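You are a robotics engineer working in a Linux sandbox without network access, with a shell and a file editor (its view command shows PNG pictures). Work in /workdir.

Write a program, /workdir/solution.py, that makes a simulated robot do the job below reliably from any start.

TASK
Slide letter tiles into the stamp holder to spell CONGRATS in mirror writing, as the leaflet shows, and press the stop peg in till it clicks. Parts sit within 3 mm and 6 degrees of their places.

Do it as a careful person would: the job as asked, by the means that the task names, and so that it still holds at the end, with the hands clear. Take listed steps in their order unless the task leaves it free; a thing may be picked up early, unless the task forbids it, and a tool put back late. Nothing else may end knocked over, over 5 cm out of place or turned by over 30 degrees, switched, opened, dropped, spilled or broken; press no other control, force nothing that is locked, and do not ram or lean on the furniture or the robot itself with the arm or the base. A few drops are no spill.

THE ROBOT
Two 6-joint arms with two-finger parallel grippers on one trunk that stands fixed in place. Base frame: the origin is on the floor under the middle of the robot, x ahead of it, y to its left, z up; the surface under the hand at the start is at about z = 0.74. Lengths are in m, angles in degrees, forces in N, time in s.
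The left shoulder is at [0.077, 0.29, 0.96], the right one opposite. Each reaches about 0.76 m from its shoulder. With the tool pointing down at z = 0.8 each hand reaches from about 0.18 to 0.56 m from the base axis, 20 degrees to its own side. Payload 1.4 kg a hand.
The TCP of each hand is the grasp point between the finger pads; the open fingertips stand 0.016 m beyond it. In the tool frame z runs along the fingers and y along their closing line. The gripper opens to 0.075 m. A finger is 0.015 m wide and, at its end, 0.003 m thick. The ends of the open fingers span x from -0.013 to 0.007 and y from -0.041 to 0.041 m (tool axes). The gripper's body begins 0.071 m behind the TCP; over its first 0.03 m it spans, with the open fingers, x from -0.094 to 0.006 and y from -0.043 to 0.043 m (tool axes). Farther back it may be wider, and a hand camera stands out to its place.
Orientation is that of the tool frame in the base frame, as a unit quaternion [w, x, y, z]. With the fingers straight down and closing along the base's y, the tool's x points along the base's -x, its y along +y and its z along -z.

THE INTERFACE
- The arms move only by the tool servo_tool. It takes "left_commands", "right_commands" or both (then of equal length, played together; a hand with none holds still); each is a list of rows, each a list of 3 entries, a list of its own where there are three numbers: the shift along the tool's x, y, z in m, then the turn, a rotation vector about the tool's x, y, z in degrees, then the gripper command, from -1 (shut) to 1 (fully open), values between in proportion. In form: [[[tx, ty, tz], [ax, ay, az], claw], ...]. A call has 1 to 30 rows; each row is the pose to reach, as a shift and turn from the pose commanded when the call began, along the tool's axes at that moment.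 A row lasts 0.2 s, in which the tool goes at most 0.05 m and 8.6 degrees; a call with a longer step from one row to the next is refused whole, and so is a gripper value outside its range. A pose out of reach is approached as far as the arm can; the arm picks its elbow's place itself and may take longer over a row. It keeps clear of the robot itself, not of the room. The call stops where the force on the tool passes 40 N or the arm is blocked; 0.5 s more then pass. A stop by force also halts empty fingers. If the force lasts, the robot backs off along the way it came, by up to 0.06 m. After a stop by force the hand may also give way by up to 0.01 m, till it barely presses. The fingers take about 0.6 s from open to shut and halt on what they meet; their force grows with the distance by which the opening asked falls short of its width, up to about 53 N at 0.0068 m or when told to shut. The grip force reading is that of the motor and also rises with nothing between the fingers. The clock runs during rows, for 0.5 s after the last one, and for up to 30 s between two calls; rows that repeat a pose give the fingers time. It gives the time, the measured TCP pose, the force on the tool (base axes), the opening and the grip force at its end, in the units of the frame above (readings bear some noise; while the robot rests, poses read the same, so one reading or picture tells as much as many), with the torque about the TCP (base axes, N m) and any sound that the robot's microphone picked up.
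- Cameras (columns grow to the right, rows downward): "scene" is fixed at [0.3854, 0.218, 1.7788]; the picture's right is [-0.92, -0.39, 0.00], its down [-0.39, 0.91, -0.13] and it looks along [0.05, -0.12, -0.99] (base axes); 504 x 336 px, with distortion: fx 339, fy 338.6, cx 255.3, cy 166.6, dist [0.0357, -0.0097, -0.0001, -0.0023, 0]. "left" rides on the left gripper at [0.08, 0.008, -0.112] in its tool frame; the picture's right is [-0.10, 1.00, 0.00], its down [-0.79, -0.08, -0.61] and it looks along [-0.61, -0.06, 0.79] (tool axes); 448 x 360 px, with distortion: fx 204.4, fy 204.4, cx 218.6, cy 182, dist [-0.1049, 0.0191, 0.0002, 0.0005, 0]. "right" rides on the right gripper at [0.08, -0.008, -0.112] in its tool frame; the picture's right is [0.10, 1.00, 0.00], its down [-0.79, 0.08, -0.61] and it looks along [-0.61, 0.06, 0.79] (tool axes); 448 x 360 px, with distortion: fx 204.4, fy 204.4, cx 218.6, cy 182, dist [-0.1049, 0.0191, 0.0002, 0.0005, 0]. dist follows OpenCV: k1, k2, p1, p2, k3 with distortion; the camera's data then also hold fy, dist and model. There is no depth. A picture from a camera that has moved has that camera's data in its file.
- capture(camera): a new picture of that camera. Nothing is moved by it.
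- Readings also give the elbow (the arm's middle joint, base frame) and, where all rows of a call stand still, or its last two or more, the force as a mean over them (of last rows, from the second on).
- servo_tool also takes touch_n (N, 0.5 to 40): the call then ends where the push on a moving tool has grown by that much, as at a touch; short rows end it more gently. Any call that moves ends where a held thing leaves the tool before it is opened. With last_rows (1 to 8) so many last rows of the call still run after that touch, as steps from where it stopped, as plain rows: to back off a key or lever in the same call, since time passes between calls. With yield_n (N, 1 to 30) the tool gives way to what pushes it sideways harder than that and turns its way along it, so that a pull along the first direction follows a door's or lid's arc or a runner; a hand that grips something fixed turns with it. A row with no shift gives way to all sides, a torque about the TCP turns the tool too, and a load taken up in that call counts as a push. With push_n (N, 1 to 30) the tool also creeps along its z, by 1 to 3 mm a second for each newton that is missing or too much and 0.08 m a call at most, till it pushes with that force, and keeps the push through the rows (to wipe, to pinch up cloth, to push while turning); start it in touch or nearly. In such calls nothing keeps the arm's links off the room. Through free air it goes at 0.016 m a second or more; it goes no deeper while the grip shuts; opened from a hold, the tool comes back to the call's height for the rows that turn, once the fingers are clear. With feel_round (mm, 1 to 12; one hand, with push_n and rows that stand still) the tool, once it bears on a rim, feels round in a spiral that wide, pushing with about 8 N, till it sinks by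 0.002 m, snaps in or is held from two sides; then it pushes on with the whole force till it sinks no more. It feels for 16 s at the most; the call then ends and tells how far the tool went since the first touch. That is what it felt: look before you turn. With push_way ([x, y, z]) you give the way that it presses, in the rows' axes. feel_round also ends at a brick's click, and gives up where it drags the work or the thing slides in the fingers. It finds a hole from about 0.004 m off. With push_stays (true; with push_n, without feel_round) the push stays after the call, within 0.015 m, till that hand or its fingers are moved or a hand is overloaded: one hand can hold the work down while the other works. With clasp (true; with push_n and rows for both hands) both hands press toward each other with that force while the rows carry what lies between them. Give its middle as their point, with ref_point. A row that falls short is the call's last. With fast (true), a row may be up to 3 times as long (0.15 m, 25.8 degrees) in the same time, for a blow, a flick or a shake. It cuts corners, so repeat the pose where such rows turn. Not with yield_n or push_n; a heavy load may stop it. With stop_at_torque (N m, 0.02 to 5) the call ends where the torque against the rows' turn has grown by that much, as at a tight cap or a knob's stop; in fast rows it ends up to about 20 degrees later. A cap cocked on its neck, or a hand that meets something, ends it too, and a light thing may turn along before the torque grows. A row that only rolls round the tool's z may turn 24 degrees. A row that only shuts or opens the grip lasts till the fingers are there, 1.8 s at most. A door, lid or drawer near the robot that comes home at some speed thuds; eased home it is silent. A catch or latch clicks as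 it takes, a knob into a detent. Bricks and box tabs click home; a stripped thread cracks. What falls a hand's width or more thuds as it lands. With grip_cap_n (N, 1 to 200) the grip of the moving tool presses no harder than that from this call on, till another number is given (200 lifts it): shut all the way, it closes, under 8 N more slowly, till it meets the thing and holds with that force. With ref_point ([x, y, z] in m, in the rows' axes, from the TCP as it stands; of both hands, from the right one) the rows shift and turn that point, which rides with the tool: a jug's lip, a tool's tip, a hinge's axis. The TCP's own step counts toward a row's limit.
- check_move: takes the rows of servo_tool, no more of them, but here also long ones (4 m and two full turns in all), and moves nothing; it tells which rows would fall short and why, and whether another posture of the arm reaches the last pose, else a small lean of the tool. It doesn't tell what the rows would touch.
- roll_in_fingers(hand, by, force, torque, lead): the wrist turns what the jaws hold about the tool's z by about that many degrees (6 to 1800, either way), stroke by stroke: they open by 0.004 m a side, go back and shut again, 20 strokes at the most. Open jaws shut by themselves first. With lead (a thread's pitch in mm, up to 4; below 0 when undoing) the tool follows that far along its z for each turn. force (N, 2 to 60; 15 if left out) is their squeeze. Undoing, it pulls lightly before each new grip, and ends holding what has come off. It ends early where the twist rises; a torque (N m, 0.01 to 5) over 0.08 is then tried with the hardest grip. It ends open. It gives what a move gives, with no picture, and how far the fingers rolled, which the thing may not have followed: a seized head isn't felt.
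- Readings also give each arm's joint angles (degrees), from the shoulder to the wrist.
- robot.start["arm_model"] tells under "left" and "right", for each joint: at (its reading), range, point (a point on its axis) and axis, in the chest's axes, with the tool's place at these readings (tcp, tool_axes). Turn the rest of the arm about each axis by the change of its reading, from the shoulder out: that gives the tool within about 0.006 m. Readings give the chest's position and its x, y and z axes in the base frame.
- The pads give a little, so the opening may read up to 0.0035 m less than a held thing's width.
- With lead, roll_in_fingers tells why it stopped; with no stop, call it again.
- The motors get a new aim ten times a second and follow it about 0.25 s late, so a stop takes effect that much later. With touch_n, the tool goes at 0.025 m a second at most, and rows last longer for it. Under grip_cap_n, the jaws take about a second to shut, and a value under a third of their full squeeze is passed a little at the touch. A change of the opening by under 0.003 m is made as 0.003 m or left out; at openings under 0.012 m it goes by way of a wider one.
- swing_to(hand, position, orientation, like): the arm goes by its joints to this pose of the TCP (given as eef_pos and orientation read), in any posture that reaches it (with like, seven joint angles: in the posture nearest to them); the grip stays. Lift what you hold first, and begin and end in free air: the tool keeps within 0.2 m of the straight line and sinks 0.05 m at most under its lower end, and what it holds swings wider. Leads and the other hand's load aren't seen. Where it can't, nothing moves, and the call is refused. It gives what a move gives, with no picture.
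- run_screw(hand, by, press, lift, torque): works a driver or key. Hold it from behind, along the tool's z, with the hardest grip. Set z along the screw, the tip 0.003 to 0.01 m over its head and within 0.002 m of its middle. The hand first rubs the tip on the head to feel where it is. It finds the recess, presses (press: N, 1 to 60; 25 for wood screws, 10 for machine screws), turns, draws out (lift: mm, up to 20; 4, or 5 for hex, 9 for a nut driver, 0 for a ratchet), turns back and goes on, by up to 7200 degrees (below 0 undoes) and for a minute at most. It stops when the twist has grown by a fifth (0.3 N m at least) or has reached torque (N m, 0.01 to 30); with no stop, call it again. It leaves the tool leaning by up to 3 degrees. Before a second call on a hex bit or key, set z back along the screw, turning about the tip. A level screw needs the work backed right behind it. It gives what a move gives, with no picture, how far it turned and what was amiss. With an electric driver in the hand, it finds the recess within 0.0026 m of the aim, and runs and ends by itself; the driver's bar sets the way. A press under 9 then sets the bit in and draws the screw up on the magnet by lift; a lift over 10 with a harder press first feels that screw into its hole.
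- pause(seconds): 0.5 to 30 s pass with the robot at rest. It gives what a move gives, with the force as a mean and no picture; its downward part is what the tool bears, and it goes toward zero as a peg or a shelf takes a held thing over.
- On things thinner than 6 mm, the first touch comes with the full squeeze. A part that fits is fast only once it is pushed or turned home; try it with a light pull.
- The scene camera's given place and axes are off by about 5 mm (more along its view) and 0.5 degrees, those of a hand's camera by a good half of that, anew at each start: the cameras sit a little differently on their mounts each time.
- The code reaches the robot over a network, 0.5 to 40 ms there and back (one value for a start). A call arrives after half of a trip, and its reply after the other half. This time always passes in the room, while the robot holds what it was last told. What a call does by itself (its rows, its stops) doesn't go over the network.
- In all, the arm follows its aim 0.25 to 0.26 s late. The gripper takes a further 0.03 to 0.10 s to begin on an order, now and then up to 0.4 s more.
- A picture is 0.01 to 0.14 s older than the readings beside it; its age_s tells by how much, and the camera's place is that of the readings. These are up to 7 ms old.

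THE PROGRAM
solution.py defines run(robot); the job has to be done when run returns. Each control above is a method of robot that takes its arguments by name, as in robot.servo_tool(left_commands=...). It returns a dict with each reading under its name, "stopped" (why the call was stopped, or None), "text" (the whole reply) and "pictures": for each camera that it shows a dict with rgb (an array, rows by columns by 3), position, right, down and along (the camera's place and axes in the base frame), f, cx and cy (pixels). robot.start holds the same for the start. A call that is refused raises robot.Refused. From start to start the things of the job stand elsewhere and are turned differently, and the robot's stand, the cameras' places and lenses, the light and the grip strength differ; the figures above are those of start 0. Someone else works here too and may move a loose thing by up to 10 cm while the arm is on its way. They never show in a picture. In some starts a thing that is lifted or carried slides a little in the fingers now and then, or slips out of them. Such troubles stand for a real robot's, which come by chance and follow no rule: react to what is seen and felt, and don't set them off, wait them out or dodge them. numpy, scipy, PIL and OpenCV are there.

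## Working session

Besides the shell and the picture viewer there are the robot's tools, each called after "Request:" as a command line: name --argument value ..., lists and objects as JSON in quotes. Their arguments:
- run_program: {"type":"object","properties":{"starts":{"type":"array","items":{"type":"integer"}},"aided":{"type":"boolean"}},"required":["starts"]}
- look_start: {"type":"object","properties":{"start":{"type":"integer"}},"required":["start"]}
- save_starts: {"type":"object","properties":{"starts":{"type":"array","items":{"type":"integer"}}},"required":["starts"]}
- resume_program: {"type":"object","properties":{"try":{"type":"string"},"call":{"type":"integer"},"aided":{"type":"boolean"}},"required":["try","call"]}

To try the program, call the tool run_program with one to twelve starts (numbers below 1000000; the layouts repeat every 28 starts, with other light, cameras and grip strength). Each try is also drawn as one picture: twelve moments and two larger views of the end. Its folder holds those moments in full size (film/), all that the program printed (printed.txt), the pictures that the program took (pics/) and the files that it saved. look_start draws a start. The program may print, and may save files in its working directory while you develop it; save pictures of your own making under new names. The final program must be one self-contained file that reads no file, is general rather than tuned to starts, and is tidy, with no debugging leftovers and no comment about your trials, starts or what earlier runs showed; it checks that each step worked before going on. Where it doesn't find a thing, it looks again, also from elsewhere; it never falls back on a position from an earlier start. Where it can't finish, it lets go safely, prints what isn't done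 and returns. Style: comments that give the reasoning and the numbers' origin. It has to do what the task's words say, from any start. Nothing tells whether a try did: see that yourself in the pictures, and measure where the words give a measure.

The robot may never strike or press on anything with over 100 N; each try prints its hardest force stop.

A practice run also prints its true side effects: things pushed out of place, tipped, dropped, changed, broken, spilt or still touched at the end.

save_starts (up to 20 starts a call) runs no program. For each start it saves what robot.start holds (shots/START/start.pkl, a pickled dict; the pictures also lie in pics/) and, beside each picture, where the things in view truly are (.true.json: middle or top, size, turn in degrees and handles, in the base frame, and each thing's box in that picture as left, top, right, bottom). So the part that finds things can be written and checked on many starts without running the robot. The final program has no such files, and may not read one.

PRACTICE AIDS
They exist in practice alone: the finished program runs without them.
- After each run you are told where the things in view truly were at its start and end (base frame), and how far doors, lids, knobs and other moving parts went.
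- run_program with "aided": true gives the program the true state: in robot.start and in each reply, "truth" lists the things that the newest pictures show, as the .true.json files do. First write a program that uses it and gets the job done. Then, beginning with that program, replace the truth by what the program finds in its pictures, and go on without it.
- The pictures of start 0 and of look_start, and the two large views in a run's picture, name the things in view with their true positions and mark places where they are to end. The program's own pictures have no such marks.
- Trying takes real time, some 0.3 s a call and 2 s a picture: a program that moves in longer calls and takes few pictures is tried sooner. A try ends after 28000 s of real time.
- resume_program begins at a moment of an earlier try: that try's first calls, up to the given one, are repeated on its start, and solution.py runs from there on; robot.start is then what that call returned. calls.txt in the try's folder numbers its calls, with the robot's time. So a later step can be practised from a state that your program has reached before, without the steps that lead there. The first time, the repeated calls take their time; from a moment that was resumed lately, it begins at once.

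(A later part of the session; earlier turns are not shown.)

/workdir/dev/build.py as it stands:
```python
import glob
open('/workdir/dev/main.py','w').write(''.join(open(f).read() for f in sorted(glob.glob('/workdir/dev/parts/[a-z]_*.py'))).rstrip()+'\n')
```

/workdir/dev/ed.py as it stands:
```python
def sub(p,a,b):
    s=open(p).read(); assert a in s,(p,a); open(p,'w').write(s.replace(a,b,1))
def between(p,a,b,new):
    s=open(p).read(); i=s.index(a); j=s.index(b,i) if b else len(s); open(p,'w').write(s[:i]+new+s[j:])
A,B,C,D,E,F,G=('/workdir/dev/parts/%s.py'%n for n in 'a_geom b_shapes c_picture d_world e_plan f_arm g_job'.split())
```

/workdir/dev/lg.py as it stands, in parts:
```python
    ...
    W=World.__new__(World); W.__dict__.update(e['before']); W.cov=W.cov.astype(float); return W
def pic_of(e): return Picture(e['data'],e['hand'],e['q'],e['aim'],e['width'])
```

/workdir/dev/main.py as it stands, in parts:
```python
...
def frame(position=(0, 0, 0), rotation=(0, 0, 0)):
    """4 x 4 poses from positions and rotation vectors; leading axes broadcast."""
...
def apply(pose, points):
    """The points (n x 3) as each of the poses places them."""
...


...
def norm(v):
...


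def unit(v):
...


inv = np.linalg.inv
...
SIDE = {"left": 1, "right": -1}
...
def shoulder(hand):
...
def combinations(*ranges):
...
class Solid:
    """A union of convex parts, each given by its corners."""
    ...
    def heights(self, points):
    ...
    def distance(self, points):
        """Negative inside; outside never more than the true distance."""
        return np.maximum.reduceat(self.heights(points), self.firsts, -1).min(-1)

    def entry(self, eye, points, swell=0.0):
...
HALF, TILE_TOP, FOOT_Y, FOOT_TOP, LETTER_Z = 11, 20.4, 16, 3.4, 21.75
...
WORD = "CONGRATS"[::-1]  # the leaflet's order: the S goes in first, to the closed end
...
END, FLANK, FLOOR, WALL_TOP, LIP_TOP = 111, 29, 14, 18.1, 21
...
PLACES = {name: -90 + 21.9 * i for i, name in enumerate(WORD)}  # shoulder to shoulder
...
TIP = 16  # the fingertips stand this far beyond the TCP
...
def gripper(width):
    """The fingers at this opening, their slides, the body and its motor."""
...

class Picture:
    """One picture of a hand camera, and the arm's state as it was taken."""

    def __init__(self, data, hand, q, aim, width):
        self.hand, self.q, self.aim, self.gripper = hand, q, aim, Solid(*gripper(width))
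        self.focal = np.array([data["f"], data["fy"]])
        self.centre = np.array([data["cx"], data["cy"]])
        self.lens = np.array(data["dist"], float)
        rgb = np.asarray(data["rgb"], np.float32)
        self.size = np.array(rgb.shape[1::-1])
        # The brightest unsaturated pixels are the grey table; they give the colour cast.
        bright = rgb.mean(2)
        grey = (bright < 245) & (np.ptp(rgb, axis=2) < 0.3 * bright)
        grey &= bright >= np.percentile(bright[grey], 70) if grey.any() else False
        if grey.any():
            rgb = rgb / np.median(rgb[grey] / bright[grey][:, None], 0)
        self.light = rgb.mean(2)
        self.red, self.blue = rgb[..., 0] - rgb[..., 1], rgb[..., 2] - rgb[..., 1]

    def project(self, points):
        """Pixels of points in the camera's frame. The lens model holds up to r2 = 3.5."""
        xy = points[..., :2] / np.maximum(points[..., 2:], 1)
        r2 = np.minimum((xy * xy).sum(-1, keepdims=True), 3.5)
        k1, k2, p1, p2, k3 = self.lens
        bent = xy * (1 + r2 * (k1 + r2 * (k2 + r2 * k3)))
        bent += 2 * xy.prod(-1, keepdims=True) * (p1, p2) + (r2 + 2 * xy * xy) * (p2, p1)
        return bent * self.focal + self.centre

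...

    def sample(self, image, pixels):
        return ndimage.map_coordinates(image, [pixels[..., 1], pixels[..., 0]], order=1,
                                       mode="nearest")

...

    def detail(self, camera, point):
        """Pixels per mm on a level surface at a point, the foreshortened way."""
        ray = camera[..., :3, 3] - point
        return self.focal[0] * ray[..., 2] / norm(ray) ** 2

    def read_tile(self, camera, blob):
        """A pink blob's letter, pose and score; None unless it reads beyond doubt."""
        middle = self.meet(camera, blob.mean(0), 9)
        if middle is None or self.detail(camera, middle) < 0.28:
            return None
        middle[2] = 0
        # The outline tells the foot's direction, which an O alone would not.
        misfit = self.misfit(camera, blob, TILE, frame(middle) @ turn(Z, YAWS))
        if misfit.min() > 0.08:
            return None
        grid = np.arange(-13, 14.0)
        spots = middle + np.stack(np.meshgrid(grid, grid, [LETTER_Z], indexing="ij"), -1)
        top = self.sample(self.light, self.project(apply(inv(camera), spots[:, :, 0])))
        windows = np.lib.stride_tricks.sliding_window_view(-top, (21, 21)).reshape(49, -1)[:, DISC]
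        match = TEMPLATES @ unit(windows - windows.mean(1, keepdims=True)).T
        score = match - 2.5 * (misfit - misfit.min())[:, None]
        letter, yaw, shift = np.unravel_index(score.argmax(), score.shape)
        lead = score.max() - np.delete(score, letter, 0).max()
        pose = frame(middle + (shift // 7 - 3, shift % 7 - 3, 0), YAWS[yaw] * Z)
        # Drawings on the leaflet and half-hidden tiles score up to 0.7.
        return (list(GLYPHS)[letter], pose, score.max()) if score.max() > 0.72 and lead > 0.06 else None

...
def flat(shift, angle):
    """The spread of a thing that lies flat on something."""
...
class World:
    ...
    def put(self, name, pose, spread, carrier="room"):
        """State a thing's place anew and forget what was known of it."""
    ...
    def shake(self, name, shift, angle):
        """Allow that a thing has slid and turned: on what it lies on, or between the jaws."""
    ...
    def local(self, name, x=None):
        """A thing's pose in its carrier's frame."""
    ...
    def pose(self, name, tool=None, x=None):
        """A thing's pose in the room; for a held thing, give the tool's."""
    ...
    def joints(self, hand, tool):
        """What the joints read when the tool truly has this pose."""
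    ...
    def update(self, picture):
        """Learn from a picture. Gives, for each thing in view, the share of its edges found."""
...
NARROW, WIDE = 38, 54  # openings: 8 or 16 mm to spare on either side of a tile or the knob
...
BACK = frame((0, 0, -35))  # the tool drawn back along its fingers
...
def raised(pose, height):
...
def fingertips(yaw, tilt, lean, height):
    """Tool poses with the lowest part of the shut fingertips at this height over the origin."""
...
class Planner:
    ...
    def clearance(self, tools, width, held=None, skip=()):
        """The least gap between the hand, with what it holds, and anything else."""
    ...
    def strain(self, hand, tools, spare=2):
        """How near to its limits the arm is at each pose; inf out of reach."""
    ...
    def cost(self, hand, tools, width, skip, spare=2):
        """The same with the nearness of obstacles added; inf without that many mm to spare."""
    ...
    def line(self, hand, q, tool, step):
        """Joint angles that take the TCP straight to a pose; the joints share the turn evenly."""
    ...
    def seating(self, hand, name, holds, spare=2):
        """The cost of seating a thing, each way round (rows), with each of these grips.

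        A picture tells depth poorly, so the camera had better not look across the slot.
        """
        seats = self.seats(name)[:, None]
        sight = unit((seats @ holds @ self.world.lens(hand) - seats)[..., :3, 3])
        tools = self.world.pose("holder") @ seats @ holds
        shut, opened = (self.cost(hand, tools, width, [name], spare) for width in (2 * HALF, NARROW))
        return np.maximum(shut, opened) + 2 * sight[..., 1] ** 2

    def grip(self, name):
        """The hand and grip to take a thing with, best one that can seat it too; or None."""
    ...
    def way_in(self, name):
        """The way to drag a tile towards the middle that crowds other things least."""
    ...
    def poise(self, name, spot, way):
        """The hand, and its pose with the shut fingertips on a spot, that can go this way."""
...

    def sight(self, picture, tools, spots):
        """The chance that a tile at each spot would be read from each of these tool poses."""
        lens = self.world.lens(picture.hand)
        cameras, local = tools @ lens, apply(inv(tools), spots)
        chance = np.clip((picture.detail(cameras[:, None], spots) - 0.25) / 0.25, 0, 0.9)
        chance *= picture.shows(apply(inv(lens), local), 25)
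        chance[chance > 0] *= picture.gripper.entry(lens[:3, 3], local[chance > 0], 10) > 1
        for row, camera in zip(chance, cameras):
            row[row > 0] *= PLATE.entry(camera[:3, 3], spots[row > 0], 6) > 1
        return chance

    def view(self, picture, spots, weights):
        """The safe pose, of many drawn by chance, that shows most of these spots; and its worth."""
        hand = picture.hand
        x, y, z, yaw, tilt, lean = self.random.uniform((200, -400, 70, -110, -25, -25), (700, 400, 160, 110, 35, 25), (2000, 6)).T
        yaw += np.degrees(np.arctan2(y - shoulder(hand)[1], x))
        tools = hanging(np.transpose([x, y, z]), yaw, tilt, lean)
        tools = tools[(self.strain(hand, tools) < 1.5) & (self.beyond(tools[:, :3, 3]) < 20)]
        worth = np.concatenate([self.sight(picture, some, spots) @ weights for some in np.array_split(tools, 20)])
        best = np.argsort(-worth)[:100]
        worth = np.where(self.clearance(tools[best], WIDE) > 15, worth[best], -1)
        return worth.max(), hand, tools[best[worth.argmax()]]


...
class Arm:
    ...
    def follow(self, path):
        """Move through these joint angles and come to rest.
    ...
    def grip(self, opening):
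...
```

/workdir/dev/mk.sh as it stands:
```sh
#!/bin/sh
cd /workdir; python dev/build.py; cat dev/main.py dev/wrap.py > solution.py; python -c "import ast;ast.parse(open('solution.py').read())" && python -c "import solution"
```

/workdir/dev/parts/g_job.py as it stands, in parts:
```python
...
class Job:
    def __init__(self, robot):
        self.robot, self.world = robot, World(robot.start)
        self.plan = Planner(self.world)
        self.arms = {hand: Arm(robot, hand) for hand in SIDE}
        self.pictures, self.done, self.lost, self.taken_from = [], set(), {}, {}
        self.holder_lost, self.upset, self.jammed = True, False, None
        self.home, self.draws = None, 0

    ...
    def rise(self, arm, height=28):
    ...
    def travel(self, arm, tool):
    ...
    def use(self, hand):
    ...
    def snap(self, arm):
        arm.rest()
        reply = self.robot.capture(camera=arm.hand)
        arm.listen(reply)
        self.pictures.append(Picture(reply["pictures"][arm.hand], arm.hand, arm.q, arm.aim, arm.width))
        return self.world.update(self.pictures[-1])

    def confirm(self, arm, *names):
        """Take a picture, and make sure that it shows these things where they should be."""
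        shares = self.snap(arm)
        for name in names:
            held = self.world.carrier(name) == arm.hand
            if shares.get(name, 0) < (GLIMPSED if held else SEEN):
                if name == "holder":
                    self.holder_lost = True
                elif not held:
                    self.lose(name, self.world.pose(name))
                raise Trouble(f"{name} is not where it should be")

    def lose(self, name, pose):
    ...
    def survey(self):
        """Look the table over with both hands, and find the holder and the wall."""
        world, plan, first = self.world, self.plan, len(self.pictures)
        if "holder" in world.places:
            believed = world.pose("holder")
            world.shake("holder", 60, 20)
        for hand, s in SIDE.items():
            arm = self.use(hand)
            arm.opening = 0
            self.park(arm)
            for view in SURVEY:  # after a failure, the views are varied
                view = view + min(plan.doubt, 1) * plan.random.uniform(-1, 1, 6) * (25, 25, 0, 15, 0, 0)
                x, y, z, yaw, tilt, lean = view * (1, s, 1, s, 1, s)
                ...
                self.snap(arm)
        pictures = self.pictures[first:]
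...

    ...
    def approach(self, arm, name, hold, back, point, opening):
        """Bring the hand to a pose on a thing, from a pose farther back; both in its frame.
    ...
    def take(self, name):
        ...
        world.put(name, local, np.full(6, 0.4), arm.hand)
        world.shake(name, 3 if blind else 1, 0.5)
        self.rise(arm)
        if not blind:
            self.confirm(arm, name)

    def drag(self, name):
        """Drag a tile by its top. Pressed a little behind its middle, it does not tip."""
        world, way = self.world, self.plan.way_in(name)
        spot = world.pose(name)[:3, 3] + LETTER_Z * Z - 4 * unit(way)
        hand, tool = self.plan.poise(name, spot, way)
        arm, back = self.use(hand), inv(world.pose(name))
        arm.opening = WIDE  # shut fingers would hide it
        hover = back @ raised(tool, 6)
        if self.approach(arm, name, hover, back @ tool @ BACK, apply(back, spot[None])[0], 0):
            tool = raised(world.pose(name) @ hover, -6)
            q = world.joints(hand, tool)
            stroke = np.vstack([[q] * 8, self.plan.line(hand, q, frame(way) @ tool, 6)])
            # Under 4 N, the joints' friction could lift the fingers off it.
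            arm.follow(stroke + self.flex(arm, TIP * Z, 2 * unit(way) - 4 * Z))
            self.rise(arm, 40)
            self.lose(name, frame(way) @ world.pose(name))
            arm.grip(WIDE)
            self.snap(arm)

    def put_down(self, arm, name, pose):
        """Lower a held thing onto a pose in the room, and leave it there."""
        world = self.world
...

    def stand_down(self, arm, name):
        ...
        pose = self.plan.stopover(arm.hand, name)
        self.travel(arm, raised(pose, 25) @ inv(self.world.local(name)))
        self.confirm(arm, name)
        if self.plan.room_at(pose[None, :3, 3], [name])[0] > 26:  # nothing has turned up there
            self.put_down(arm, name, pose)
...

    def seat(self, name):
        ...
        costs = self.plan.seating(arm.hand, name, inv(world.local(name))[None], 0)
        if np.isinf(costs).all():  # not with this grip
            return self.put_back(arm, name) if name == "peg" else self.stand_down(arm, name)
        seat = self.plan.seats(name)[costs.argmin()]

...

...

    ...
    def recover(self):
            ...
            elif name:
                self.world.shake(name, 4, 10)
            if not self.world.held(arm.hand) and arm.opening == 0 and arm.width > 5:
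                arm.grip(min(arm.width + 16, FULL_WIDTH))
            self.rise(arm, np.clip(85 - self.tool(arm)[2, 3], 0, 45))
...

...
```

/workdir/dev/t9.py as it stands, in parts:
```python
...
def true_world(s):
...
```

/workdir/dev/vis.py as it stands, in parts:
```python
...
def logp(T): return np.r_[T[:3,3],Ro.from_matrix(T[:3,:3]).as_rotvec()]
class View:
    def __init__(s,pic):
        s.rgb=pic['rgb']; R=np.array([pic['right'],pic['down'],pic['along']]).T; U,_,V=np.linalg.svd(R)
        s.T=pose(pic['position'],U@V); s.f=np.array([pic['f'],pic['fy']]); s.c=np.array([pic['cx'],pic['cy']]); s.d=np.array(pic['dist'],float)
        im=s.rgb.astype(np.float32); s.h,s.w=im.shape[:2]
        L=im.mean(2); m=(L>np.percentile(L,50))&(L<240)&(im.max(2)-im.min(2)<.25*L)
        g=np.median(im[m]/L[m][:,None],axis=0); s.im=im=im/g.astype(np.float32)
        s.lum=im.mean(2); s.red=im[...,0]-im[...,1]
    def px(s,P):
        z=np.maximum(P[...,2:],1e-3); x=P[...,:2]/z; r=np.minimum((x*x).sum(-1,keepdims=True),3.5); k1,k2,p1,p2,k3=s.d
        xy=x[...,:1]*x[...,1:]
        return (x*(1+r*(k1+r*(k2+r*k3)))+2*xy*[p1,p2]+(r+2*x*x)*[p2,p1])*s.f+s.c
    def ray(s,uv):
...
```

```bash
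cd /workdir/dev; python - <<'E'
from ed import *
sub(B,'''        return np.maximum.reduceat(self.heights(points), self.firsts, -1).min(-1)
''','''        batches = np.array_split(points.reshape(-1, 3), points.size // 9000 + 1)  # to spare memory
        gaps = [np.maximum.reduceat(self.heights(some), self.firsts, -1).min(-1) for some in batches]
        return np.concatenate(gaps).reshape(points.shape[:-1])
''')
E
python build.py; cat t9.py | head -20; cat > t45.py <<'E'
from t9 import *
np.set_printoptions(precision=0)
for s in range(28):
    W,T,P=true_world(s)
    for n in WORD:
        if n not in T: continue
        if not P.grip(n):
            p=T[n][:3,3]; o=f'{s} {n} {p[:2]} r{min(norm((p-shoulder(h))[:2]) for h in SIDE):.0f}'
            for leans in ([0],(-20,-10,0,10,20),range(-30,31,10)):
                yaw,tilt,lean=combinations(range(0,360,10),range(-30,56,5),leans)
                tools=frame(p)@fingertips(yaw,tilt,lean,11)
                c={h:P.cost(h,tools,44,[n])+P.strain(h,tools@BACK,-2)*0+(lean/25)**2 for h in SIDE}; h=min(c,key=lambda h:c[h].min()); k=c[h].argmin()
                o+=f' | {h[0]} c{c[h][k]:.1f} {yaw[k]:.0f},{tilt[k]:.0f},{lean[k]:.0f} el{W.joints(h,tools[k])[2]:.0f} gap{P.clearance(tools[k][None],44,skip=[n])[0]:.0f}'
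            print(o)
        P.vacated.append(T[n][:3,3]); W.put(n,frame((PLACES[n],0,FLOOR)),flat(1,1),'holder')
E
python t45.py; python t43.py | head -7
```

```text
from data import *
import lay,json
from t3 import start_of
WALLS={1:617,4:754,7:609,8:661,10:665,13:657,16:765,18:715,20:829,22:669,9:666,12:623}
def true_world(s):
    W=World(start_of(f'start{s}')); T=truths(lay.truth(s).values())
    for n,p in T.items(): W.put(n,p,flat(1,1))
    P=Planner(W); P.wall=(np.array([1,1,0])/2**.5,WALLS.get(s,2000)); return W,T,P
if __name__=='__main__':
  PU,PC=pushers()
  for s in map(int,sys.argv[1:]) if sys.argv[1:] else range(28):
    W,T,P=true_world(s); out=[]; t0=time.time()
    for i,n in enumerate([*WORD,'peg']):
        if n not in T: continue
        G,c=grips(n); pick={h:P.cost(h,T[n]@G,NARROW,[n])+c for h in SIDE}; seat={h:P.seating(h,n,G).min(0) for h in SIDE}
        d=min((pick[h]+seat[h]).min() for h in SIDE); pk=min(pick[h].min() for h in SIDE); st=min((seat[h]+c).min() for h in SIDE)
        o=n+(' %.0f'%d if np.isfinite(d) else ' via' if np.isfinite(pk) else ' FAR')+('' if np.isfinite(st) else ' NOSEAT')
        if n!='peg':
            P.vacated.append(T[n][:3,3]); W.put(n,frame((PLACES[n],0,FLOOR)),flat(1,1),'holder')
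            if i in (0,7):
6 S [692. 139.] r652 | l cnan 0,-30,0 el21 gap-79 | l cnan 0,-30,-20 el21 gap-78 | l cnan 0,-30,-30 el21 gap-106
8 G [ 176. -238.] r132 | l cnan 0,-30,0 el21 gap11 | l cnan 0,-30,-10 el21 gap7 | l cnan 0,-30,-10 el21 gap7
11 S [715.  59.] r698 | l cnan 0,-30,0 el21 gap-61 | l cnan 0,-30,-20 el21 gap-92 | l cnan 0,-30,-30 el21 gap-114
15 O [676.  87.] r652 | l cnan 0,-30,0 el21 gap-78 | l cnan 0,-30,-20 el21 gap-90 | l cnan 0,-30,-30 el21 gap-113
16 S [739. 113.] r704 | l cnan 0,-30,0 el21 gap-79 | l cnan 0,-30,-20 el21 gap-94 | l cnan 0,-30,-30 el21 gap-105
18 G [ 178. -203.] r153 | l cnan 0,-30,0 el21 gap-3 | l cnan 0,-30,-10 el21 gap-7 | l cnan 0,-30,-10 el21 gap-7
20 S [700.  48.] r688 | l cnan 0,-30,0 el21 gap-78 | l cnan 0,-30,-20 el21 gap-95 | l cnan 0,-30,-30 el21 gap-106
21 R [728. 132.] r689 | l cnan 0,-30,0 el21 gap-76 | l cnan 0,-30,-20 el21 gap-59 | l cnan 0,-30,-30 el21 gap-92
21 C [664. 156.] r621 | l cnan 0,-30,0 el21 gap-28 | l cnan 0,-30,-20 el21 gap-59 | l cnan 0,-30,-30 el21 gap-92
handier 0.5s 5 MB
grip S 0.1s 3 MB
push 0.1s 4 MB
poise 1.4s 13 MB
overlook 0.2s 11 MB
stopover 1.0s 65 MB
grip peg 12.1s 100 MB/workdir/dev/t45.py:12: RuntimeWarning: invalid value encountered in multiply
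  c={h:P.cost(h,tools,44,[n])+P.strain(h,tools@BACK,-2)*0+(lean/25)**2 for h in SIDE}; h=min(c,key=lambda h:c[h].min()); k=c[h].argmin()
```

```bash
cd /workdir/dev; sed -i 's/+P.strain(h,tools@BACK,-2)\*0//; s/for s in range(28)/for s in (6,8,11,15,16,18,20,21)/' t45.py; python t45.py
```

```text
6 S [692. 139.] r652 | l c0.3 350,50,0 el63 gap11 | l c0.3 350,50,0 el63 gap11 | l c0.3 350,50,0 el63 gap11
8 G [ 176. -238.] r132 | r c1.4 0,-30,0 el132 gap11 | r c1.4 0,-30,0 el132 gap11 | r c1.4 0,-30,0 el132 gap11
11 S [715.  59.] r698 | l cinf 0,-30,0 el21 gap-61 | l c3.4 320,50,10 el29 gap2 | l c3.4 320,50,10 el29 gap2
15 O [676.  87.] r652 | l c0.3 330,50,0 el62 gap11 | l c0.3 330,50,0 el62 gap11 | l c0.3 330,50,0 el62 gap11
16 S [739. 113.] r704 | l c1.5 340,55,0 el39 gap5 | l c1.5 340,55,0 el39 gap5 | l c1.5 340,55,0 el39 gap5
18 G [ 178. -203.] r153 | r c1.7 0,-10,0 el146 gap11 | r c1.7 0,-10,0 el146 gap11 | r c1.7 0,-10,0 el146 gap11
20 S [700.  48.] r688 | l c2.8 10,55,0 el26 gap5 | l c2.0 30,50,-20 el37 gap6 | l c2.0 30,50,-20 el37 gap6
21 R [728. 132.] r689 | l c1.0 350,50,0 el37 gap11 | l c1.0 350,50,0 el37 gap11 | l c1.0 350,50,0 el37 gap11
21 C [664. 156.] r621 | l c0.2 350,45,0 el70 gap11 | l c0.2 350,45,0 el70 gap11 | l c0.2 350,45,0 el70 gap11
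```

```bash
cd /workdir/dev; python - <<'E'
from ed import *
sub(E,'''        tools = self.world.pose("holder") @ seats @ holds
        shut, opened = (self.cost(hand, tools, width, [name], spare) for width in (2 * HALF, NARROW))
        return np.maximum(shut, opened) + 2 * sight[..., 1] ** 2
''','''        tools = (self.world.pose("holder") @ seats @ holds).reshape(-1, 4, 4)
        # With the round peg, most of these poses are the same.
        _, some, like = np.unique(tools.round(2) + 0, True, True, axis=0)
        costs = [self.cost(hand, tools[some], width, [name], spare) for width in (2 * HALF, NARROW)]
        return np.max(costs, 0)[like].reshape(sight.shape[:2]) + 2 * sight[..., 1] ** 2
''')
# pictures: the geometry is kept, the pixels are not
s=open(C).read()
i=s.index('class Picture:'); j=s.index('    def sample(')
k=s.index('    def detail('); l=s.index('    def read_tile(')
detail=s[k:l]; s=s[:k]+s[l:]
geo=s[s.index('    def project('):j]
s=s[:i]+'''class View:
    """A hand camera's lens, and the arm's state, as a picture was taken."""

    def __init__(self, data, arm):
        self.hand, self.q, self.aim = arm.hand, arm.q, arm.aim
        self.gripper = Solid(*gripper(arm.width))
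        self.focal = np.array([data["f"], data["fy"]])
        self.centre = np.array([data["cx"], data["cy"]])
        self.lens = np.array(data["dist"], float)
        self.size = np.array(np.shape(data["rgb"])[1::-1])

'''+geo+detail+'''
class Picture(View):
    """A view with its pixels."""

    def __init__(self, data, arm):
        super().__init__(data, arm)
        rgb = np.asarray(data["rgb"], np.float32)
'''+s[s.index('        # The brightest unsat'):s.index('    def project(')]+s[j:]
open(C,'w').write(s)
sub(G,'''self.pictures, self.done, self.lost, self.taken_from = [], set(), {}, {}''','''self.picture, self.views = None, []
        self.done, self.lost, self.taken_from = set(), {}, {}''')
sub(G,'''        self.pictures.append(Picture(reply["pictures"][arm.hand], arm.hand, arm.q, arm.aim, arm.width))
        return self.world.update(self.pictures[-1])''','''        self.picture = Picture(reply["pictures"][arm.hand], arm)
        self.views.append(View(reply["pictures"][arm.hand], arm))
        return self.world.update(self.picture)''')
sub(G,'world, plan, first = self.world, self.plan, len(self.pictures)','world, plan, pictures = self.world, self.plan, []')
sub(G,'''                self.snap(arm)
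        pictures = self.pictures[first:]
''','''                self.snap(arm)
                pictures.append(self.picture)
''')
s=open(G).read().replace('self.pictures[-1]','self.picture').replace('self.pictures','self.views')
s=s.replace('''            for p in self.views[since:]:
                weights *= 1 - plan.sight(p, world.tool(p.hand, p.q, p.aim)[None], spots)[0]''','''            for view in self.views[since:]:
                tool = world.tool(view.hand, view.q, view.aim)
                weights *= 1 - plan.sight(view, tool[None], spots)[0]''')
s=s.replace('''            last = {picture.hand: picture for picture in self.views}
            _, hand, tool = max((plan.view(p, spots, weights) for p in last.values()), key=lambda view: view[0])
''','''            lenses = {view.hand: view for view in self.views}.values()
            choices = [plan.viewpoint(view, spots, weights) for view in lenses]
            _, hand, tool = max(choices, key=lambda choice: choice[0])
''')
open(G,'w').write(s)
s=open(E).read(); i=s.index('    def sight('); s=s[:i]+s[i:].replace('def view(','def viewpoint(').replace('picture','view'); open(E,'w').write(s)
between(G,'    def drag(','    def put_down(','''    def drag(self, name):
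        """Drag a tile by its top. Pressed near its rear edge, it does not tip."""
        world, way = self.world, self.plan.way_in(name)
        spot = world.pose(name)[:3, 3] + LETTER_Z * Z - 8 * unit(way)
        hand, tool = self.plan.poise(name, spot, way)
        arm, back = self.use(hand), inv(world.pose(name))
        arm.opening = WIDE  # shut fingers would hide it
        hover = back @ raised(tool, 6)
        if self.approach(arm, name, hover, back @ tool @ BACK, apply(back, spot[None])[0], 0):
            tool = raised(world.pose(name) @ hover, -6)
            q = world.joints(hand, tool)
            # Under 4 N, the joints' friction could lift the fingers off it.
            flex = self.flex(arm, TIP * Z, 2 * unit(way) - 4 * Z)
            arm.follow(np.vstack([np.linspace(arm.q, q, 5), np.linspace(q, q + flex, 12),
                                  self.plan.line(hand, q, frame(way) @ tool, 4) + flex]))
            self.rise(arm, 40)
            self.lose(name, frame(way) @ world.pose(name))
            arm.grip(WIDE)
            self.snap(arm)

''')
sub(G,'''        self.travel(arm, raised(pose, 25) @ inv(self.world.local(name)))
        self.confirm(arm, name)
        if self.plan.room_at''','''        self.travel(arm, raised(pose, 25) @ inv(self.world.local(name)))
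        self.snap(arm)
        if self.plan.room_at''')
sub(G,'''        if np.isinf(costs).all():  # not with this grip
''','''        if np.isinf(costs).all() or (self.fumbles >= 2 and name != "peg"):  # not with this grip
''')
sub(G,'''                self.world.shake(name, 4, 10)
''','''                self.world.shake(name, 4, 10)
                self.fumbles += 1
''')
sub(G,'''        world.shake(name, 3 if blind else 1, 0.5)
''','''        world.shake(name, 3 if blind else 1, 0.5)
        self.fumbles = 0
''')
sub(G,'self.home, self.draws = None, 0','self.home, self.draws, self.fumbles = None, 0, 0')
sub('lg.py',"def pic_of(e): return Picture(e['data'],e['hand'],e['q'],e['aim'],e['width'])","import types\ndef pic_of(e): return Picture(e['data'],types.SimpleNamespace(hand=e['hand'],q=e['q'],aim=e['aim'],width=e['width']))")
E
python build.py; python t43.py | sed -n '7p;14p'; cat resume.py; grep -n "pictures" parts/g_job.py
```

```text
grip peg 0.7s 11 MB
grip peg 0.3s 11 MB
# usage: resume.py run:name[:step] ...  -> appends saved beliefs to solution.py, prints the calls to resume from
from lg import *
import re,base64,zlib,os,subprocess
S={}
for a in sys.argv[1:]:
    run,name,*step=a.split(':'); step=step[0] if step else 'take'
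    f=f'/workdir/dev/st_{run}_{name}_{step}.pkl'
    if not os.path.exists(f):
        tr=open(f'/workdir/runs/{run}/trace.txt').read()
        call=int(step) if step.isdigit() else int(re.search(rf"== {step} \['{name}'\] at call (\d+)",tr)[1])
        log=getlog(run); L=[e for e in log if e['kind']=='snap']
        i=max(i for i,e in enumerate(L) if e['n']<=call); last=L[i]; assert last['n']==call,(last['n'],call)
        w=re.findall(r"wall \S+ \[\s*(\S+)\s+(\S+)\s+\S+\s*\] (\S+)",tr[:tr.index(f'at call {call}')])[-1]
        T0={}
        for e in L: T0={**e['T'],**T0}
        W=world_of(L[i+1]); b=dict(L[i+1]['before']); b['cov']=b['cov'].astype(float)
        h0=T0['holder']; home=frame((*h0[0][:2],0),h0[1]*Z)
        st=dict(call=call,time=[e for e in log if e['kind']!='snap' and e['n']<call][-1]['reply']['time'],world=b,hand=last['hand'],aim=last['aim'],width=last['width'],
            wall=(unit(np.array([float(w[0]),float(w[1]),0])),float(w[2])),vacated=[T0[n][0] for n in W.loaded() if n in T0]+list(apply(home,HOLDER.corners)),
            done=[n for n in WORD[:WORD.index(name)]] if name in WORD else list(WORD)+['peg']*(name=='holder'),home=home,T=T0)
        pickle.dump(st,open(f,'wb'))
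    st=pickle.load(open(f,'rb')); S[a]=st; print(a,'call',st['call'],'time',st['time'])
subprocess.run(['sh','/workdir/dev/mk.sh'])
open('/workdir/solution.py','a').write(f'''
import base64 as _b, zlib as _z
_S = _pk.loads(_z.decompress(_b.b64decode({base64.b64encode(zlib.compress(pickle.dumps(S)))!r})))
_init = Job.__init__
def _init2(s, robot):
    robot.start = dict(robot.start, pictures={{h: robot.r.capture(camera=h)['pictures'][h] for h in SIDE}})
    _init(s, robot); t = robot.start['time']
    k = min(_S, key=lambda k: abs(_S[k]['time'] - t)); st = _S[k]; _say('resumed', k, t, st['time'])
    s.world.__dict__.update(st['world']); s.plan.wall = st['wall']; s.plan.vacated = list(st['vacated']); s.done = set(st['done']); s.home = st['home']
    s.holder_lost = False; robot.n = st['call']
    for h, a in s.arms.items():
        a.opening = float(min((0, NARROW, WIDE, 75), key=lambda w: abs(w - a.width))) if not s.world.held(h) else 0
        if h == st['hand']: a.aim = st['aim']
        else: a.swing(np.array([10.0 * SIDE[h], -15, 85, 80, 0, 0])); a.parked = True
        s.snap(a)
Job.__init__ = _init2
_fin = Job.finish
Job.finish = lambda s, name: name in s.done or _fin(s, name)
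''')
84:        self.picture = Picture(reply["pictures"][arm.hand], arm)
85:        self.views.append(View(reply["pictures"][arm.hand], arm))
107:        world, plan, pictures = self.world, self.plan, []
120:                pictures.append(self.picture)
121:        self.holder_lost = world.find_holder(pictures) < SEEN
122:        for picture in pictures:
124:        plan.wall = world.find_wall(pictures, [*plan.ground(), (60, 380), (60, -380)])
```

```bash
cd /workdir; sh dev/mk.sh; rm -f trace.txt; cp -r dev/parts dev/parts_030
```

```text
(no output)
```

Request:
run_program --starts '[39,44,48,49,47,51,52,53]' --aided true

```text
start 39: the program ran to its end; ended at 977 s after 604 calls; force stops 0; side effects: none; picture: runs/030_start39/film.png
truly, at the start (base frame, m): stamp holder middle [0.465, 0.056, 0.751], turned 44.0 degrees; letter s tile middle [0.715, 0.059, 0.752], turned -139.0 degrees; letter t tile middle [0.339, -0.165, 0.752], turned 14.0 degrees; letter a tile middle [0.354, -0.052, 0.752], turned 102.0 degrees; letter r tile middle [0.509, 0.189, 0.752], turned 120.0 degrees; letter g tile middle [0.565, 0.022, 0.752], turned 103.0 degrees; letter n tile middle [0.489, -0.1, 0.752], turned -140.0 degrees; letter o tile middle [0.531, -0.051, 0.752], turned -86.0 degrees; letter c tile middle [0.435, 0.181, 0.752], turned 132.0 degrees; teal stop peg middle [0.262, -0.08, 0.761], turned 142.0 degrees; peg block middle [0.262, -0.08, 0.747], turned -128.0 degrees; lemon bar middle [0.159, -0.265, 0.753], turned -139.0 degrees; letter y tile middle [0.438, -0.134, 0.752], turned -119.0 degrees; red velvet bar middle [0.223, -0.329, 0.753], turned -126.0 degrees; letter e tile middle [0.622, 0.148, 0.752], turned -144.0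 degrees; blondie middle [0.156, -0.389, 0.753], turned -143.0 degrees
truly, at the end (base frame, m): stamp holder middle [0.465, 0.056, 0.751], turned 44.0 degrees; letter s tile middle [0.4, -0.007, 0.766], turned -136.0 degrees; letter t tile middle [0.416, 0.008, 0.766], turned 44.0 degrees; letter a tile middle [0.431, 0.023, 0.766], turned 44.0 degrees; letter r tile middle [0.447, 0.038, 0.766], turned 44.0 degrees; letter g tile middle [0.463, 0.054, 0.766], turned 44.0 degrees; letter n tile middle [0.478, 0.069, 0.766], turned -136.0 degrees; letter o tile middle [0.494, 0.084, 0.766], turned 44.0 degrees; letter c tile middle [0.51, 0.099, 0.766], turned 44.0 degrees; teal stop peg middle [0.527, 0.116, 0.761], turned -83.0 degrees; red velvet bar middle [0.223, -0.329, 0.753], turned -126.0 degrees; blondie middle [0.156, -0.389, 0.753], turned -143.0 degrees; lemon bar middle [0.159, -0.265, 0.753], turned -139.0 degrees

start 44: the program ran to its end; ended at 1410 s after 796 calls; force stops 0; side effects: none; picture: runs/030_start44/film.png
truly, at the start (base frame, m): stamp holder middle [0.522, 0.008, 0.751], turned -127.0 degrees; letter s tile middle [0.739, 0.113, 0.752], turned -151.0 degrees; letter t tile middle [0.445, 0.125, 0.752], turned 148.0 degrees; letter a tile middle [0.535, -0.123, 0.752], turned 36.0 degrees; letter r tile middle [0.488, 0.089, 0.752], turned -5.0 degrees; letter g tile middle [0.702, 0.206, 0.752], turned 110.0 degrees; letter n tile middle [0.515, 0.152, 0.752], turned 0.0 degrees; letter o tile middle [0.571, -0.082, 0.752], turned 166.0 degrees; letter c tile middle [0.314, -0.046, 0.752], turned 102.0 degrees; teal stop peg middle [0.371, -0.097, 0.761], turned 109.0 degrees; peg block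 middle [0.371, -0.097, 0.747], turned -161.0 degrees; letter y tile middle [0.474, -0.17, 0.752], turned -119.0 degrees; lemon bar middle [0.194, -0.301, 0.753], turned -139.0 degrees; red velvet bar middle [0.258, -0.364, 0.753], turned -126.0 degrees; blondie middle [0.191, -0.424, 0.753], turned -143.0 degrees; stamp leaflet middle [0.698, -0.284, 0.873], turned -145.0 degrees
truly, at the end (base frame, m): stamp holder middle [0.522, 0.008, 0.751], turned -127.0 degrees; letter s tile middle [0.576, 0.079, 0.766], turned -127.0 degrees; letter t tile middle [0.563, 0.062, 0.766], turned -127.0 degrees; letter a tile middle [0.55, 0.045, 0.766], turned -127.0 degrees; letter r tile middle [0.537, 0.027, 0.766], turned -127.0 degrees; letter g tile middle [0.523, 0.01, 0.766], turned -127.0 degrees; letter n tile middle [0.51, -0.007, 0.766], turned 53.0 degrees; letter o tile middle [0.497, -0.024, 0.766], turned -127.0 degrees; letter c tile middle [0.484, -0.042, 0.766], turned -127.0 degrees; teal stop peg middle [0.469, -0.061, 0.761], turned 162.0 degrees; red velvet bar middle [0.258, -0.364, 0.753], turned -126.0 degrees; lemon bar middle [0.194, -0.301, 0.753], turned -139.0 degrees; blondie middle [0.191, -0.424, 0.753], turned -143.0 degrees; brownie middle [0.127, -0.361, 0.753], turned -130.0 degrees; letter y tile middle [0.474, -0.17, 0.752], turned -119.0 degrees; peg block middle [0.371, -0.099, 0.747], turned -161.0 degrees
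truly, parts that move: pink box inner wall turns from 90 (shut) to 0 (open) degrees: -0 at the start, -0 to -0 on the way, -0 at the end
holder is not where it should be
holder is not where it should be

start 48: the program ran to its end; ended at 1126 s after 636 calls; force stops 0; side effects: none; picture: runs/030_start48/film.png
truly, at the start (base frame, m): stamp holder middle [0.534, 0.095, 0.751], turned -145.0 degrees; letter s tile middle [0.7, 0.048, 0.752], turned -137.0 degrees; letter t tile middle [0.47, 0.16, 0.752], turned 86.0 degrees; letter a tile middle [0.4, 0.125, 0.752], turned -7.0 degrees; letter r tile middle [0.562, -0.084, 0.752], turned -65.0 degrees; letter g tile middle [0.611, 0.242, 0.752], turned -21.0 degrees; letter n tile middle [0.4, -0.102, 0.752], turned 10.0 degrees; letter o tile middle [0.547, 0.28, 0.752], turned 150.0 degrees; letter c tile middle [0.443, -0.033, 0.752], turned -89.0 degrees; teal stop peg middle [0.296, -0.026, 0.761], turned 163.0 degrees; peg block middle [0.296, -0.026, 0.747], turned -107.0 degrees; letter y tile middle [0.474, -0.099, 0.752], turned -119.0 degrees; lemon bar middle [0.194, -0.23, 0.753], turned -139.0 degrees; red velvet bar middle [0.258, -0.293, 0.753], turned -126.0 degrees; blondie middle [0.191, -0.354, 0.753], turned -143.0 degrees; stamp leaflet middle [0.72, -0.212, 0.873], turned -152.0 degrees
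truly, at the end (base frame, m): stamp holder middle [0.534, 0.095, 0.751], turned -145.0 degrees; letter s tile middle [0.607, 0.147, 0.766], turned -145.0 degrees; letter t tile middle [0.59, 0.134, 0.766], turned -145.0 degrees; letter a tile middle [0.572, 0.122, 0.766], turned -145.0 degrees; letter r tile middle [0.554, 0.109, 0.766], turned -145.0 degrees; letter g tile middle [0.536, 0.097, 0.766], turned -145.0 degrees; letter n tile middle [0.518, 0.084, 0.766], turned 35.0 degrees; letter o tile middle [0.501, 0.072, 0.766], turned 35.0 degrees; letter c tile middle [0.483, 0.059, 0.766], turned -145.0 degrees; teal stop peg middle [0.463, 0.045, 0.761], turned -72.0 degrees; red velvet bar middle [0.258, -0.293, 0.753], turned -126.0 degrees; blondie middle [0.191, -0.354, 0.753], turned -143.0 degrees; lemon bar middle [0.194, -0.23, 0.753], turned -139.0 degrees
truly, parts that move: pink box inner wall turns from 90 (shut) to 0 (open) degrees: -0 at the start, -0 to -0 on the way, -0 at the end
G is not where it should be

start 49: the program ran to its end; ended at 1099 s after 634 calls; force stops 0; side effects: none; picture: runs/030_start49/film.png
truly, at the start (base frame, m): stamp holder middle [0.389, 0.099, 0.751], turned -146.0 degrees; letter s tile middle [0.624, -0.054, 0.752], turned -123.0 degrees; letter t tile middle [0.448, 0.003, 0.752], turned 37.0 degrees; letter a tile middle [0.292, -0.06, 0.752], turned -142.0 degrees; letter r tile middle [0.728, 0.132, 0.752], turned 18.0 degrees; letter g tile middle [0.538, 0.03, 0.752], turned 148.0 degrees; letter n tile middle [0.296, -0.198, 0.752], turned -151.0 degrees; letter o tile middle [0.463, -0.079, 0.752], turned -78.0 degrees; letter c tile middle [0.664, 0.156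, 0.752], turned -45.0 degrees; teal stop peg middle [0.366, -0.096, 0.761], turned 152.0 degrees; peg block middle [0.366, -0.096, 0.747], turned -118.0 degrees; letter y tile middle [0.403, -0.17, 0.752], turned -119.0 degrees; letter e tile middle [0.587, 0.113, 0.752], turned -144.0 degrees; red velvet bar middle [0.187, -0.364, 0.753], turned -126.0 degrees
truly, at the end (base frame, m): stamp holder middle [0.389, 0.099, 0.751], turned -146.0 degrees; letter s tile middle [0.464, 0.149, 0.766], turned -146.0 degrees; letter t tile middle [0.446, 0.137, 0.766], turned -146.0 degrees; letter a tile middle [0.428, 0.125, 0.766], turned -146.0 degrees; letter r tile middle [0.41, 0.113, 0.766], turned -146.0 degrees; letter g tile middle [0.392, 0.1, 0.766], turned -146.0 degrees; letter n tile middle [0.374, 0.088, 0.766], turned -146.0 degrees; letter o tile middle [0.356, 0.076, 0.766], turned 34.0 degrees; letter c tile middle [0.338, 0.064, 0.766], turned -146.0 degrees; teal stop peg middle [0.318, 0.05, 0.761], turned 140.0 degrees; red velvet bar middle [0.187, -0.364, 0.753], turned -126.0 degrees; lemon bar middle [0.124, -0.301, 0.753], turned -139.0 degrees; blondie middle [0.12, -0.424, 0.753], turned -143.0 degrees; letter y tile middle [0.403, -0.17, 0.752], turned -119.0 degrees; brownie middle [0.057, -0.361, 0.753], turned -130.0 degrees

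start 47: the program ran to its end; ended at 895 s after 551 calls; force stops 0; side effects: none; picture: runs/030_start47/film.png
truly, at the start (base frame, m): stamp holder middle [0.478, -0.07, 0.751], turned -133.0 degrees; letter s tile middle [0.622, -0.058, 0.752], turned -145.0 degrees; letter t tile middle [0.382, -0.335, 0.752], turned 10.0 degrees; letter a tile middle [0.285, -0.051, 0.752], turned -56.0 degrees; letter r tile middle [0.464, 0.016, 0.752], turned 32.0 degrees; letter g tile middle [0.294, -0.348, 0.752], turned -75.0 degrees; letter n tile middle [0.61, -0.144, 0.752], turned 88.0 degrees; letter o tile middle [0.448, -0.292, 0.752], turned -35.0 degrees; letter c tile middle [0.413, 0.076, 0.752], turned 140.0 degrees; teal stop peg middle [0.237, -0.176, 0.761], turned 106.0 degrees; letter y tile middle [0.403, -0.24, 0.752], turned -119.0 degrees; peg block middle [0.237, -0.176, 0.747], turned -164.0 degrees; red velvet bar middle [0.187, -0.435, 0.753], turned -126.0 degrees; stamp leaflet middle [0.626, -0.346, 0.873], turned -140.0 degrees; letter e tile middle [0.587, 0.042, 0.752], turned -144.0 degrees; blondie middle [0.12, -0.495, 0.753], turned -143.0 degrees
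truly, at the end (base frame, m): stamp holder middle [0.478, -0.07, 0.751], turned -133.0 degrees; letter s tile middle [0.54, -0.004, 0.766], turned -133.0 degrees; letter t tile middle [0.525, -0.02, 0.766], turned -133.0 degrees; letter a tile middle [0.51, -0.036, 0.766], turned -133.0 degrees; letter r tile middle [0.495, -0.051, 0.766], turned -133.0 degrees; letter g tile middle [0.48, -0.067, 0.766], turned -133.0 degrees; letter n tile middle [0.465, -0.083, 0.766], turned 47.0 degrees; letter o tile middle [0.45, -0.099, 0.766], turned -133.0 degrees; letter c tile middle [0.435, -0.115, 0.766], turned -133.0 degrees; teal stop peg middle [0.419, -0.133, 0.761], turned 124.0 degrees; red velvet bar middle [0.187, -0.435, 0.753], turned -126.0 degrees; letter y tile middle [0.403, -0.24, 0.752], turned -119.0 degrees; peg block middle [0.237, -0.175, 0.747], turned -164.0 degrees; blondie middle [0.12, -0.495, 0.753], turned -143.0 degrees; stamp leaflet middle [0.626, -0.346, 0.873], turned -140.0 degrees
truly, parts that move: pink box inner wall turns from 90 (shut) to 0 (open) degrees: -0 at the start, -0 to -0 on the way, -0 at the end; pink box wall top turns from 90 (shut) to 0 (open) degrees: -0 at the start, -0 to -0 on the way, -0 at the end
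G is not where it should be

start 51: the program ran to its end; ended at 987 s after 578 calls; force stops 1, the hardest at 40 N; side effects: none; picture: runs/030_start51/film.png
truly, at the start (base frame, m): stamp holder middle [0.463, 0.059, 0.751], turned -118.0 degrees; letter s tile middle [0.654, 0.208, 0.752], turned -102.0 degrees; letter t tile middle [0.371, -0.121, 0.752], turned -56.0 degrees; letter a tile middle [0.604, 0.052, 0.752], turned 172.0 degrees; letter r tile middle [0.34, 0.049, 0.752], turned -25.0 degrees; letter g tile middle [0.539, 0.309, 0.752], turned -144.0 degrees; letter n tile middle [0.596, 0.319, 0.752], turned -50.0 degrees; letter o tile middle [0.625, -0.011, 0.752], turned 157.0 degrees; letter c tile middle [0.431, 0.293, 0.752], turned -150.0 degrees; teal stop peg middle [0.494, -0.172, 0.761], turned -156.0 degrees; lemon bar middle [0.45, -0.375, 0.753], turned -94.0 degrees; brownie middle [0.445, -0.465, 0.753], turned -85.0 degrees; letter e tile middle [0.485, 0.245, 0.752], turned -99.0 degrees; pink box right front ear middle [0.383, -0.626, 0.741], turned to -0.0 degrees (shut 90.0, open 0.0); red velvet bar middle [0.54, -0.375, 0.753], turned -81.0 degrees; blondie middle [0.535, -0.465, 0.753], turned -98.0 degrees
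truly, at the end (base frame, m): stamp holder middle [0.463, 0.059, 0.751], turned -118.0 degrees; letter s tile middle [0.505, 0.139, 0.766], turned -118.0 degrees; letter t tile middle [0.495, 0.12, 0.766], turned -118.0 degrees; letter a tile middle [0.485, 0.101, 0.766], turned -118.0 degrees; letter r tile middle [0.475, 0.081, 0.766], turned -118.0 degrees; letter g tile middle [0.465, 0.062, 0.766], turned -118.0 degrees; letter n tile middle [0.455, 0.043, 0.766], turned -118.0 degrees; letter o tile middle [0.445, 0.023, 0.766], turned 62.0 degrees; letter c tile middle [0.435, 0.004, 0.766], turned -118.0 degrees; teal stop peg middle [0.423, -0.018, 0.761], turned -109.0 degrees; lemon bar middle [0.45, -0.375, 0.753], turned -94.0 degrees; brownie middle [0.445, -0.465, 0.753], turned -85.0 degrees; letter e tile middle [0.485, 0.245, 0.752], turned -99.0 degrees; red velvet bar middle [0.54, -0.375, 0.753], turned -81.0 degrees
truly, parts that move: pink box right front ear turns from 90 (shut) to 0 (open) degrees: -0 at the start, -0 to -0 on the way, -0 at the end; pink box inner wall turns from 90 (shut) to 0 (open) degrees: -0 at the start, -0 to -0 on the way, -0 at the end

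start 52: the program ran to its end; ended at 868 s after 520 calls; force stops 0; side effects: none; picture: runs/030_start52/film.png
truly, at the start (base frame, m): stamp holder middle [0.484, 0.058, 0.751], turned -145.0 degrees; letter s tile middle [0.677, 0.167, 0.752], turned -124.0 degrees; letter t tile middle [0.435, 0.142, 0.752], turned -178.0 degrees; letter a tile middle [0.326, 0.051, 0.752], turned -8.0 degrees; letter r tile middle [0.537, 0.229, 0.752], turned 74.0 degrees; letter g tile middle [0.539, -0.035, 0.752], turned 88.0 degrees; letter n tile middle [0.625, 0.045, 0.752], turned -161.0 degrees; letter o tile middle [0.501, -0.079, 0.752], turned -173.0 degrees; letter c tile middle [0.34, -0.02, 0.752], turned 137.0 degrees; teal stop peg middle [0.411, -0.191, 0.761], turned 153.0 degrees; red velvet bar middle [0.223, -0.329, 0.753], turned -126.0 degrees; blondie middle [0.156, -0.389, 0.753], turned -143.0 degrees; lemon bar middle [0.159, -0.265, 0.753], turned -139.0 degrees; peg block middle [0.411, -0.191, 0.747], turned -117.0 degrees; pink box front wall middle [0.01, -0.471, 0.741], turned to -0.0 degrees (shut 90.0, open 0.0); letter e tile middle [0.622, 0.148, 0.752], turned -144.0 degrees
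truly, at the end (base frame, m): stamp holder middle [0.484, 0.058, 0.751], turned -145.0 degrees; letter s tile middle [0.557, 0.11, 0.766], turned -145.0 degrees; letter t tile middle [0.539, 0.098, 0.766], turned -145.0 degrees; letter a tile middle [0.522, 0.085, 0.766], turned -145.0 degrees; letter r tile middle [0.504, 0.072, 0.766], turned -145.0 degrees; letter g tile middle [0.486, 0.06, 0.766], turned -145.0 degrees; letter n tile middle [0.468, 0.047, 0.766], turned -145.0 degrees; letter o tile middle [0.451, 0.034, 0.766], turned -145.0 degrees; letter c tile middle [0.433, 0.022, 0.766], turned -145.0 degrees; teal stop peg middle [0.412, 0.007, 0.762], turned 157.0 degrees; red velvet bar middle [0.223, -0.329, 0.753], turned -126.0 degrees; blondie middle [0.156, -0.389, 0.753], turned -143.0 degrees; lemon bar middle [0.159, -0.265, 0.753], turned -139.0 degrees; peg block middle [0.41, -0.191, 0.747], turned -117.0 degrees
truly, parts that move: pink box front wall turns from 90 (shut) to 0 (open) degrees: -0 at the start, -0 to -0 on the way, -0 at the end

start 53: the program ran to its end; ended at 980 s after 573 calls; force stops 0; side effects: none; picture: runs/030_start53/film.png
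truly, at the start (base frame, m): stamp holder middle [0.465, -0.045, 0.751], turned -131.0 degrees; letter s tile middle [0.669, 0.028, 0.752], turned -98.0 degrees; letter t tile middle [0.277, -0.063, 0.752], turned 156.0 degrees; letter a tile middle [0.423, -0.297, 0.752], turned 111.0 degrees; letter r tile middle [0.527, 0.105, 0.752], turned -126.0 degrees; letter g tile middle [0.511, -0.141, 0.752], turned -127.0 degrees; letter n tile middle [0.349, -0.044, 0.752], turned -140.0 degrees; letter o tile middle [0.57, -0.158, 0.752], turned 175.0 degrees; letter c tile middle [0.639, -0.07, 0.752], turned 168.0 degrees; teal stop peg middle [0.296, -0.144, 0.761], turned 159.0 degrees; letter y tile middle [0.403, -0.24, 0.752], turned -119.0 degrees; peg block middle [0.296, -0.144, 0.747], turned -111.0 degrees; letter e tile middle [0.587, 0.042, 0.752], turned -144.0 degrees; red velvet bar middle [0.187, -0.435, 0.753], turned -126.0 degrees; stamp leaflet middle [0.673, -0.271, 0.873], turned -131.0 degrees; blondie middle [0.12, -0.495, 0.753], turned -143.0 degrees
truly, at the end (base frame, m): stamp holder middle [0.465, -0.045, 0.751], turned -131.0 degrees; letter s tile middle [0.525, 0.023, 0.766], turned -131.0 degrees; letter t tile middle [0.511, 0.006, 0.766], turned -131.0 degrees; letter a tile middle [0.496, -0.01, 0.766], turned -131.0 degrees; letter r tile middle [0.482, -0.027, 0.766], turned -131.0 degrees; letter g tile middle [0.467, -0.043, 0.766], turned -131.0 degrees; letter n tile middle [0.453, -0.059, 0.766], turned 49.0 degrees; letter o tile middle [0.439, -0.076, 0.766], turned -131.0 degrees; letter c tile middle [0.424, -0.092, 0.766], turned -131.0 degrees; teal stop peg middle [0.408, -0.11, 0.761], turned 163.0 degrees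; red velvet bar middle [0.187, -0.435, 0.753], turned -126.0 degrees; letter y tile middle [0.403, -0.24, 0.752], turned -119.0 degrees; peg block middle [0.296, -0.145, 0.747], turned -111.0 degrees; blondie middle [0.12, -0.495, 0.753], turned -143.0 degrees
```

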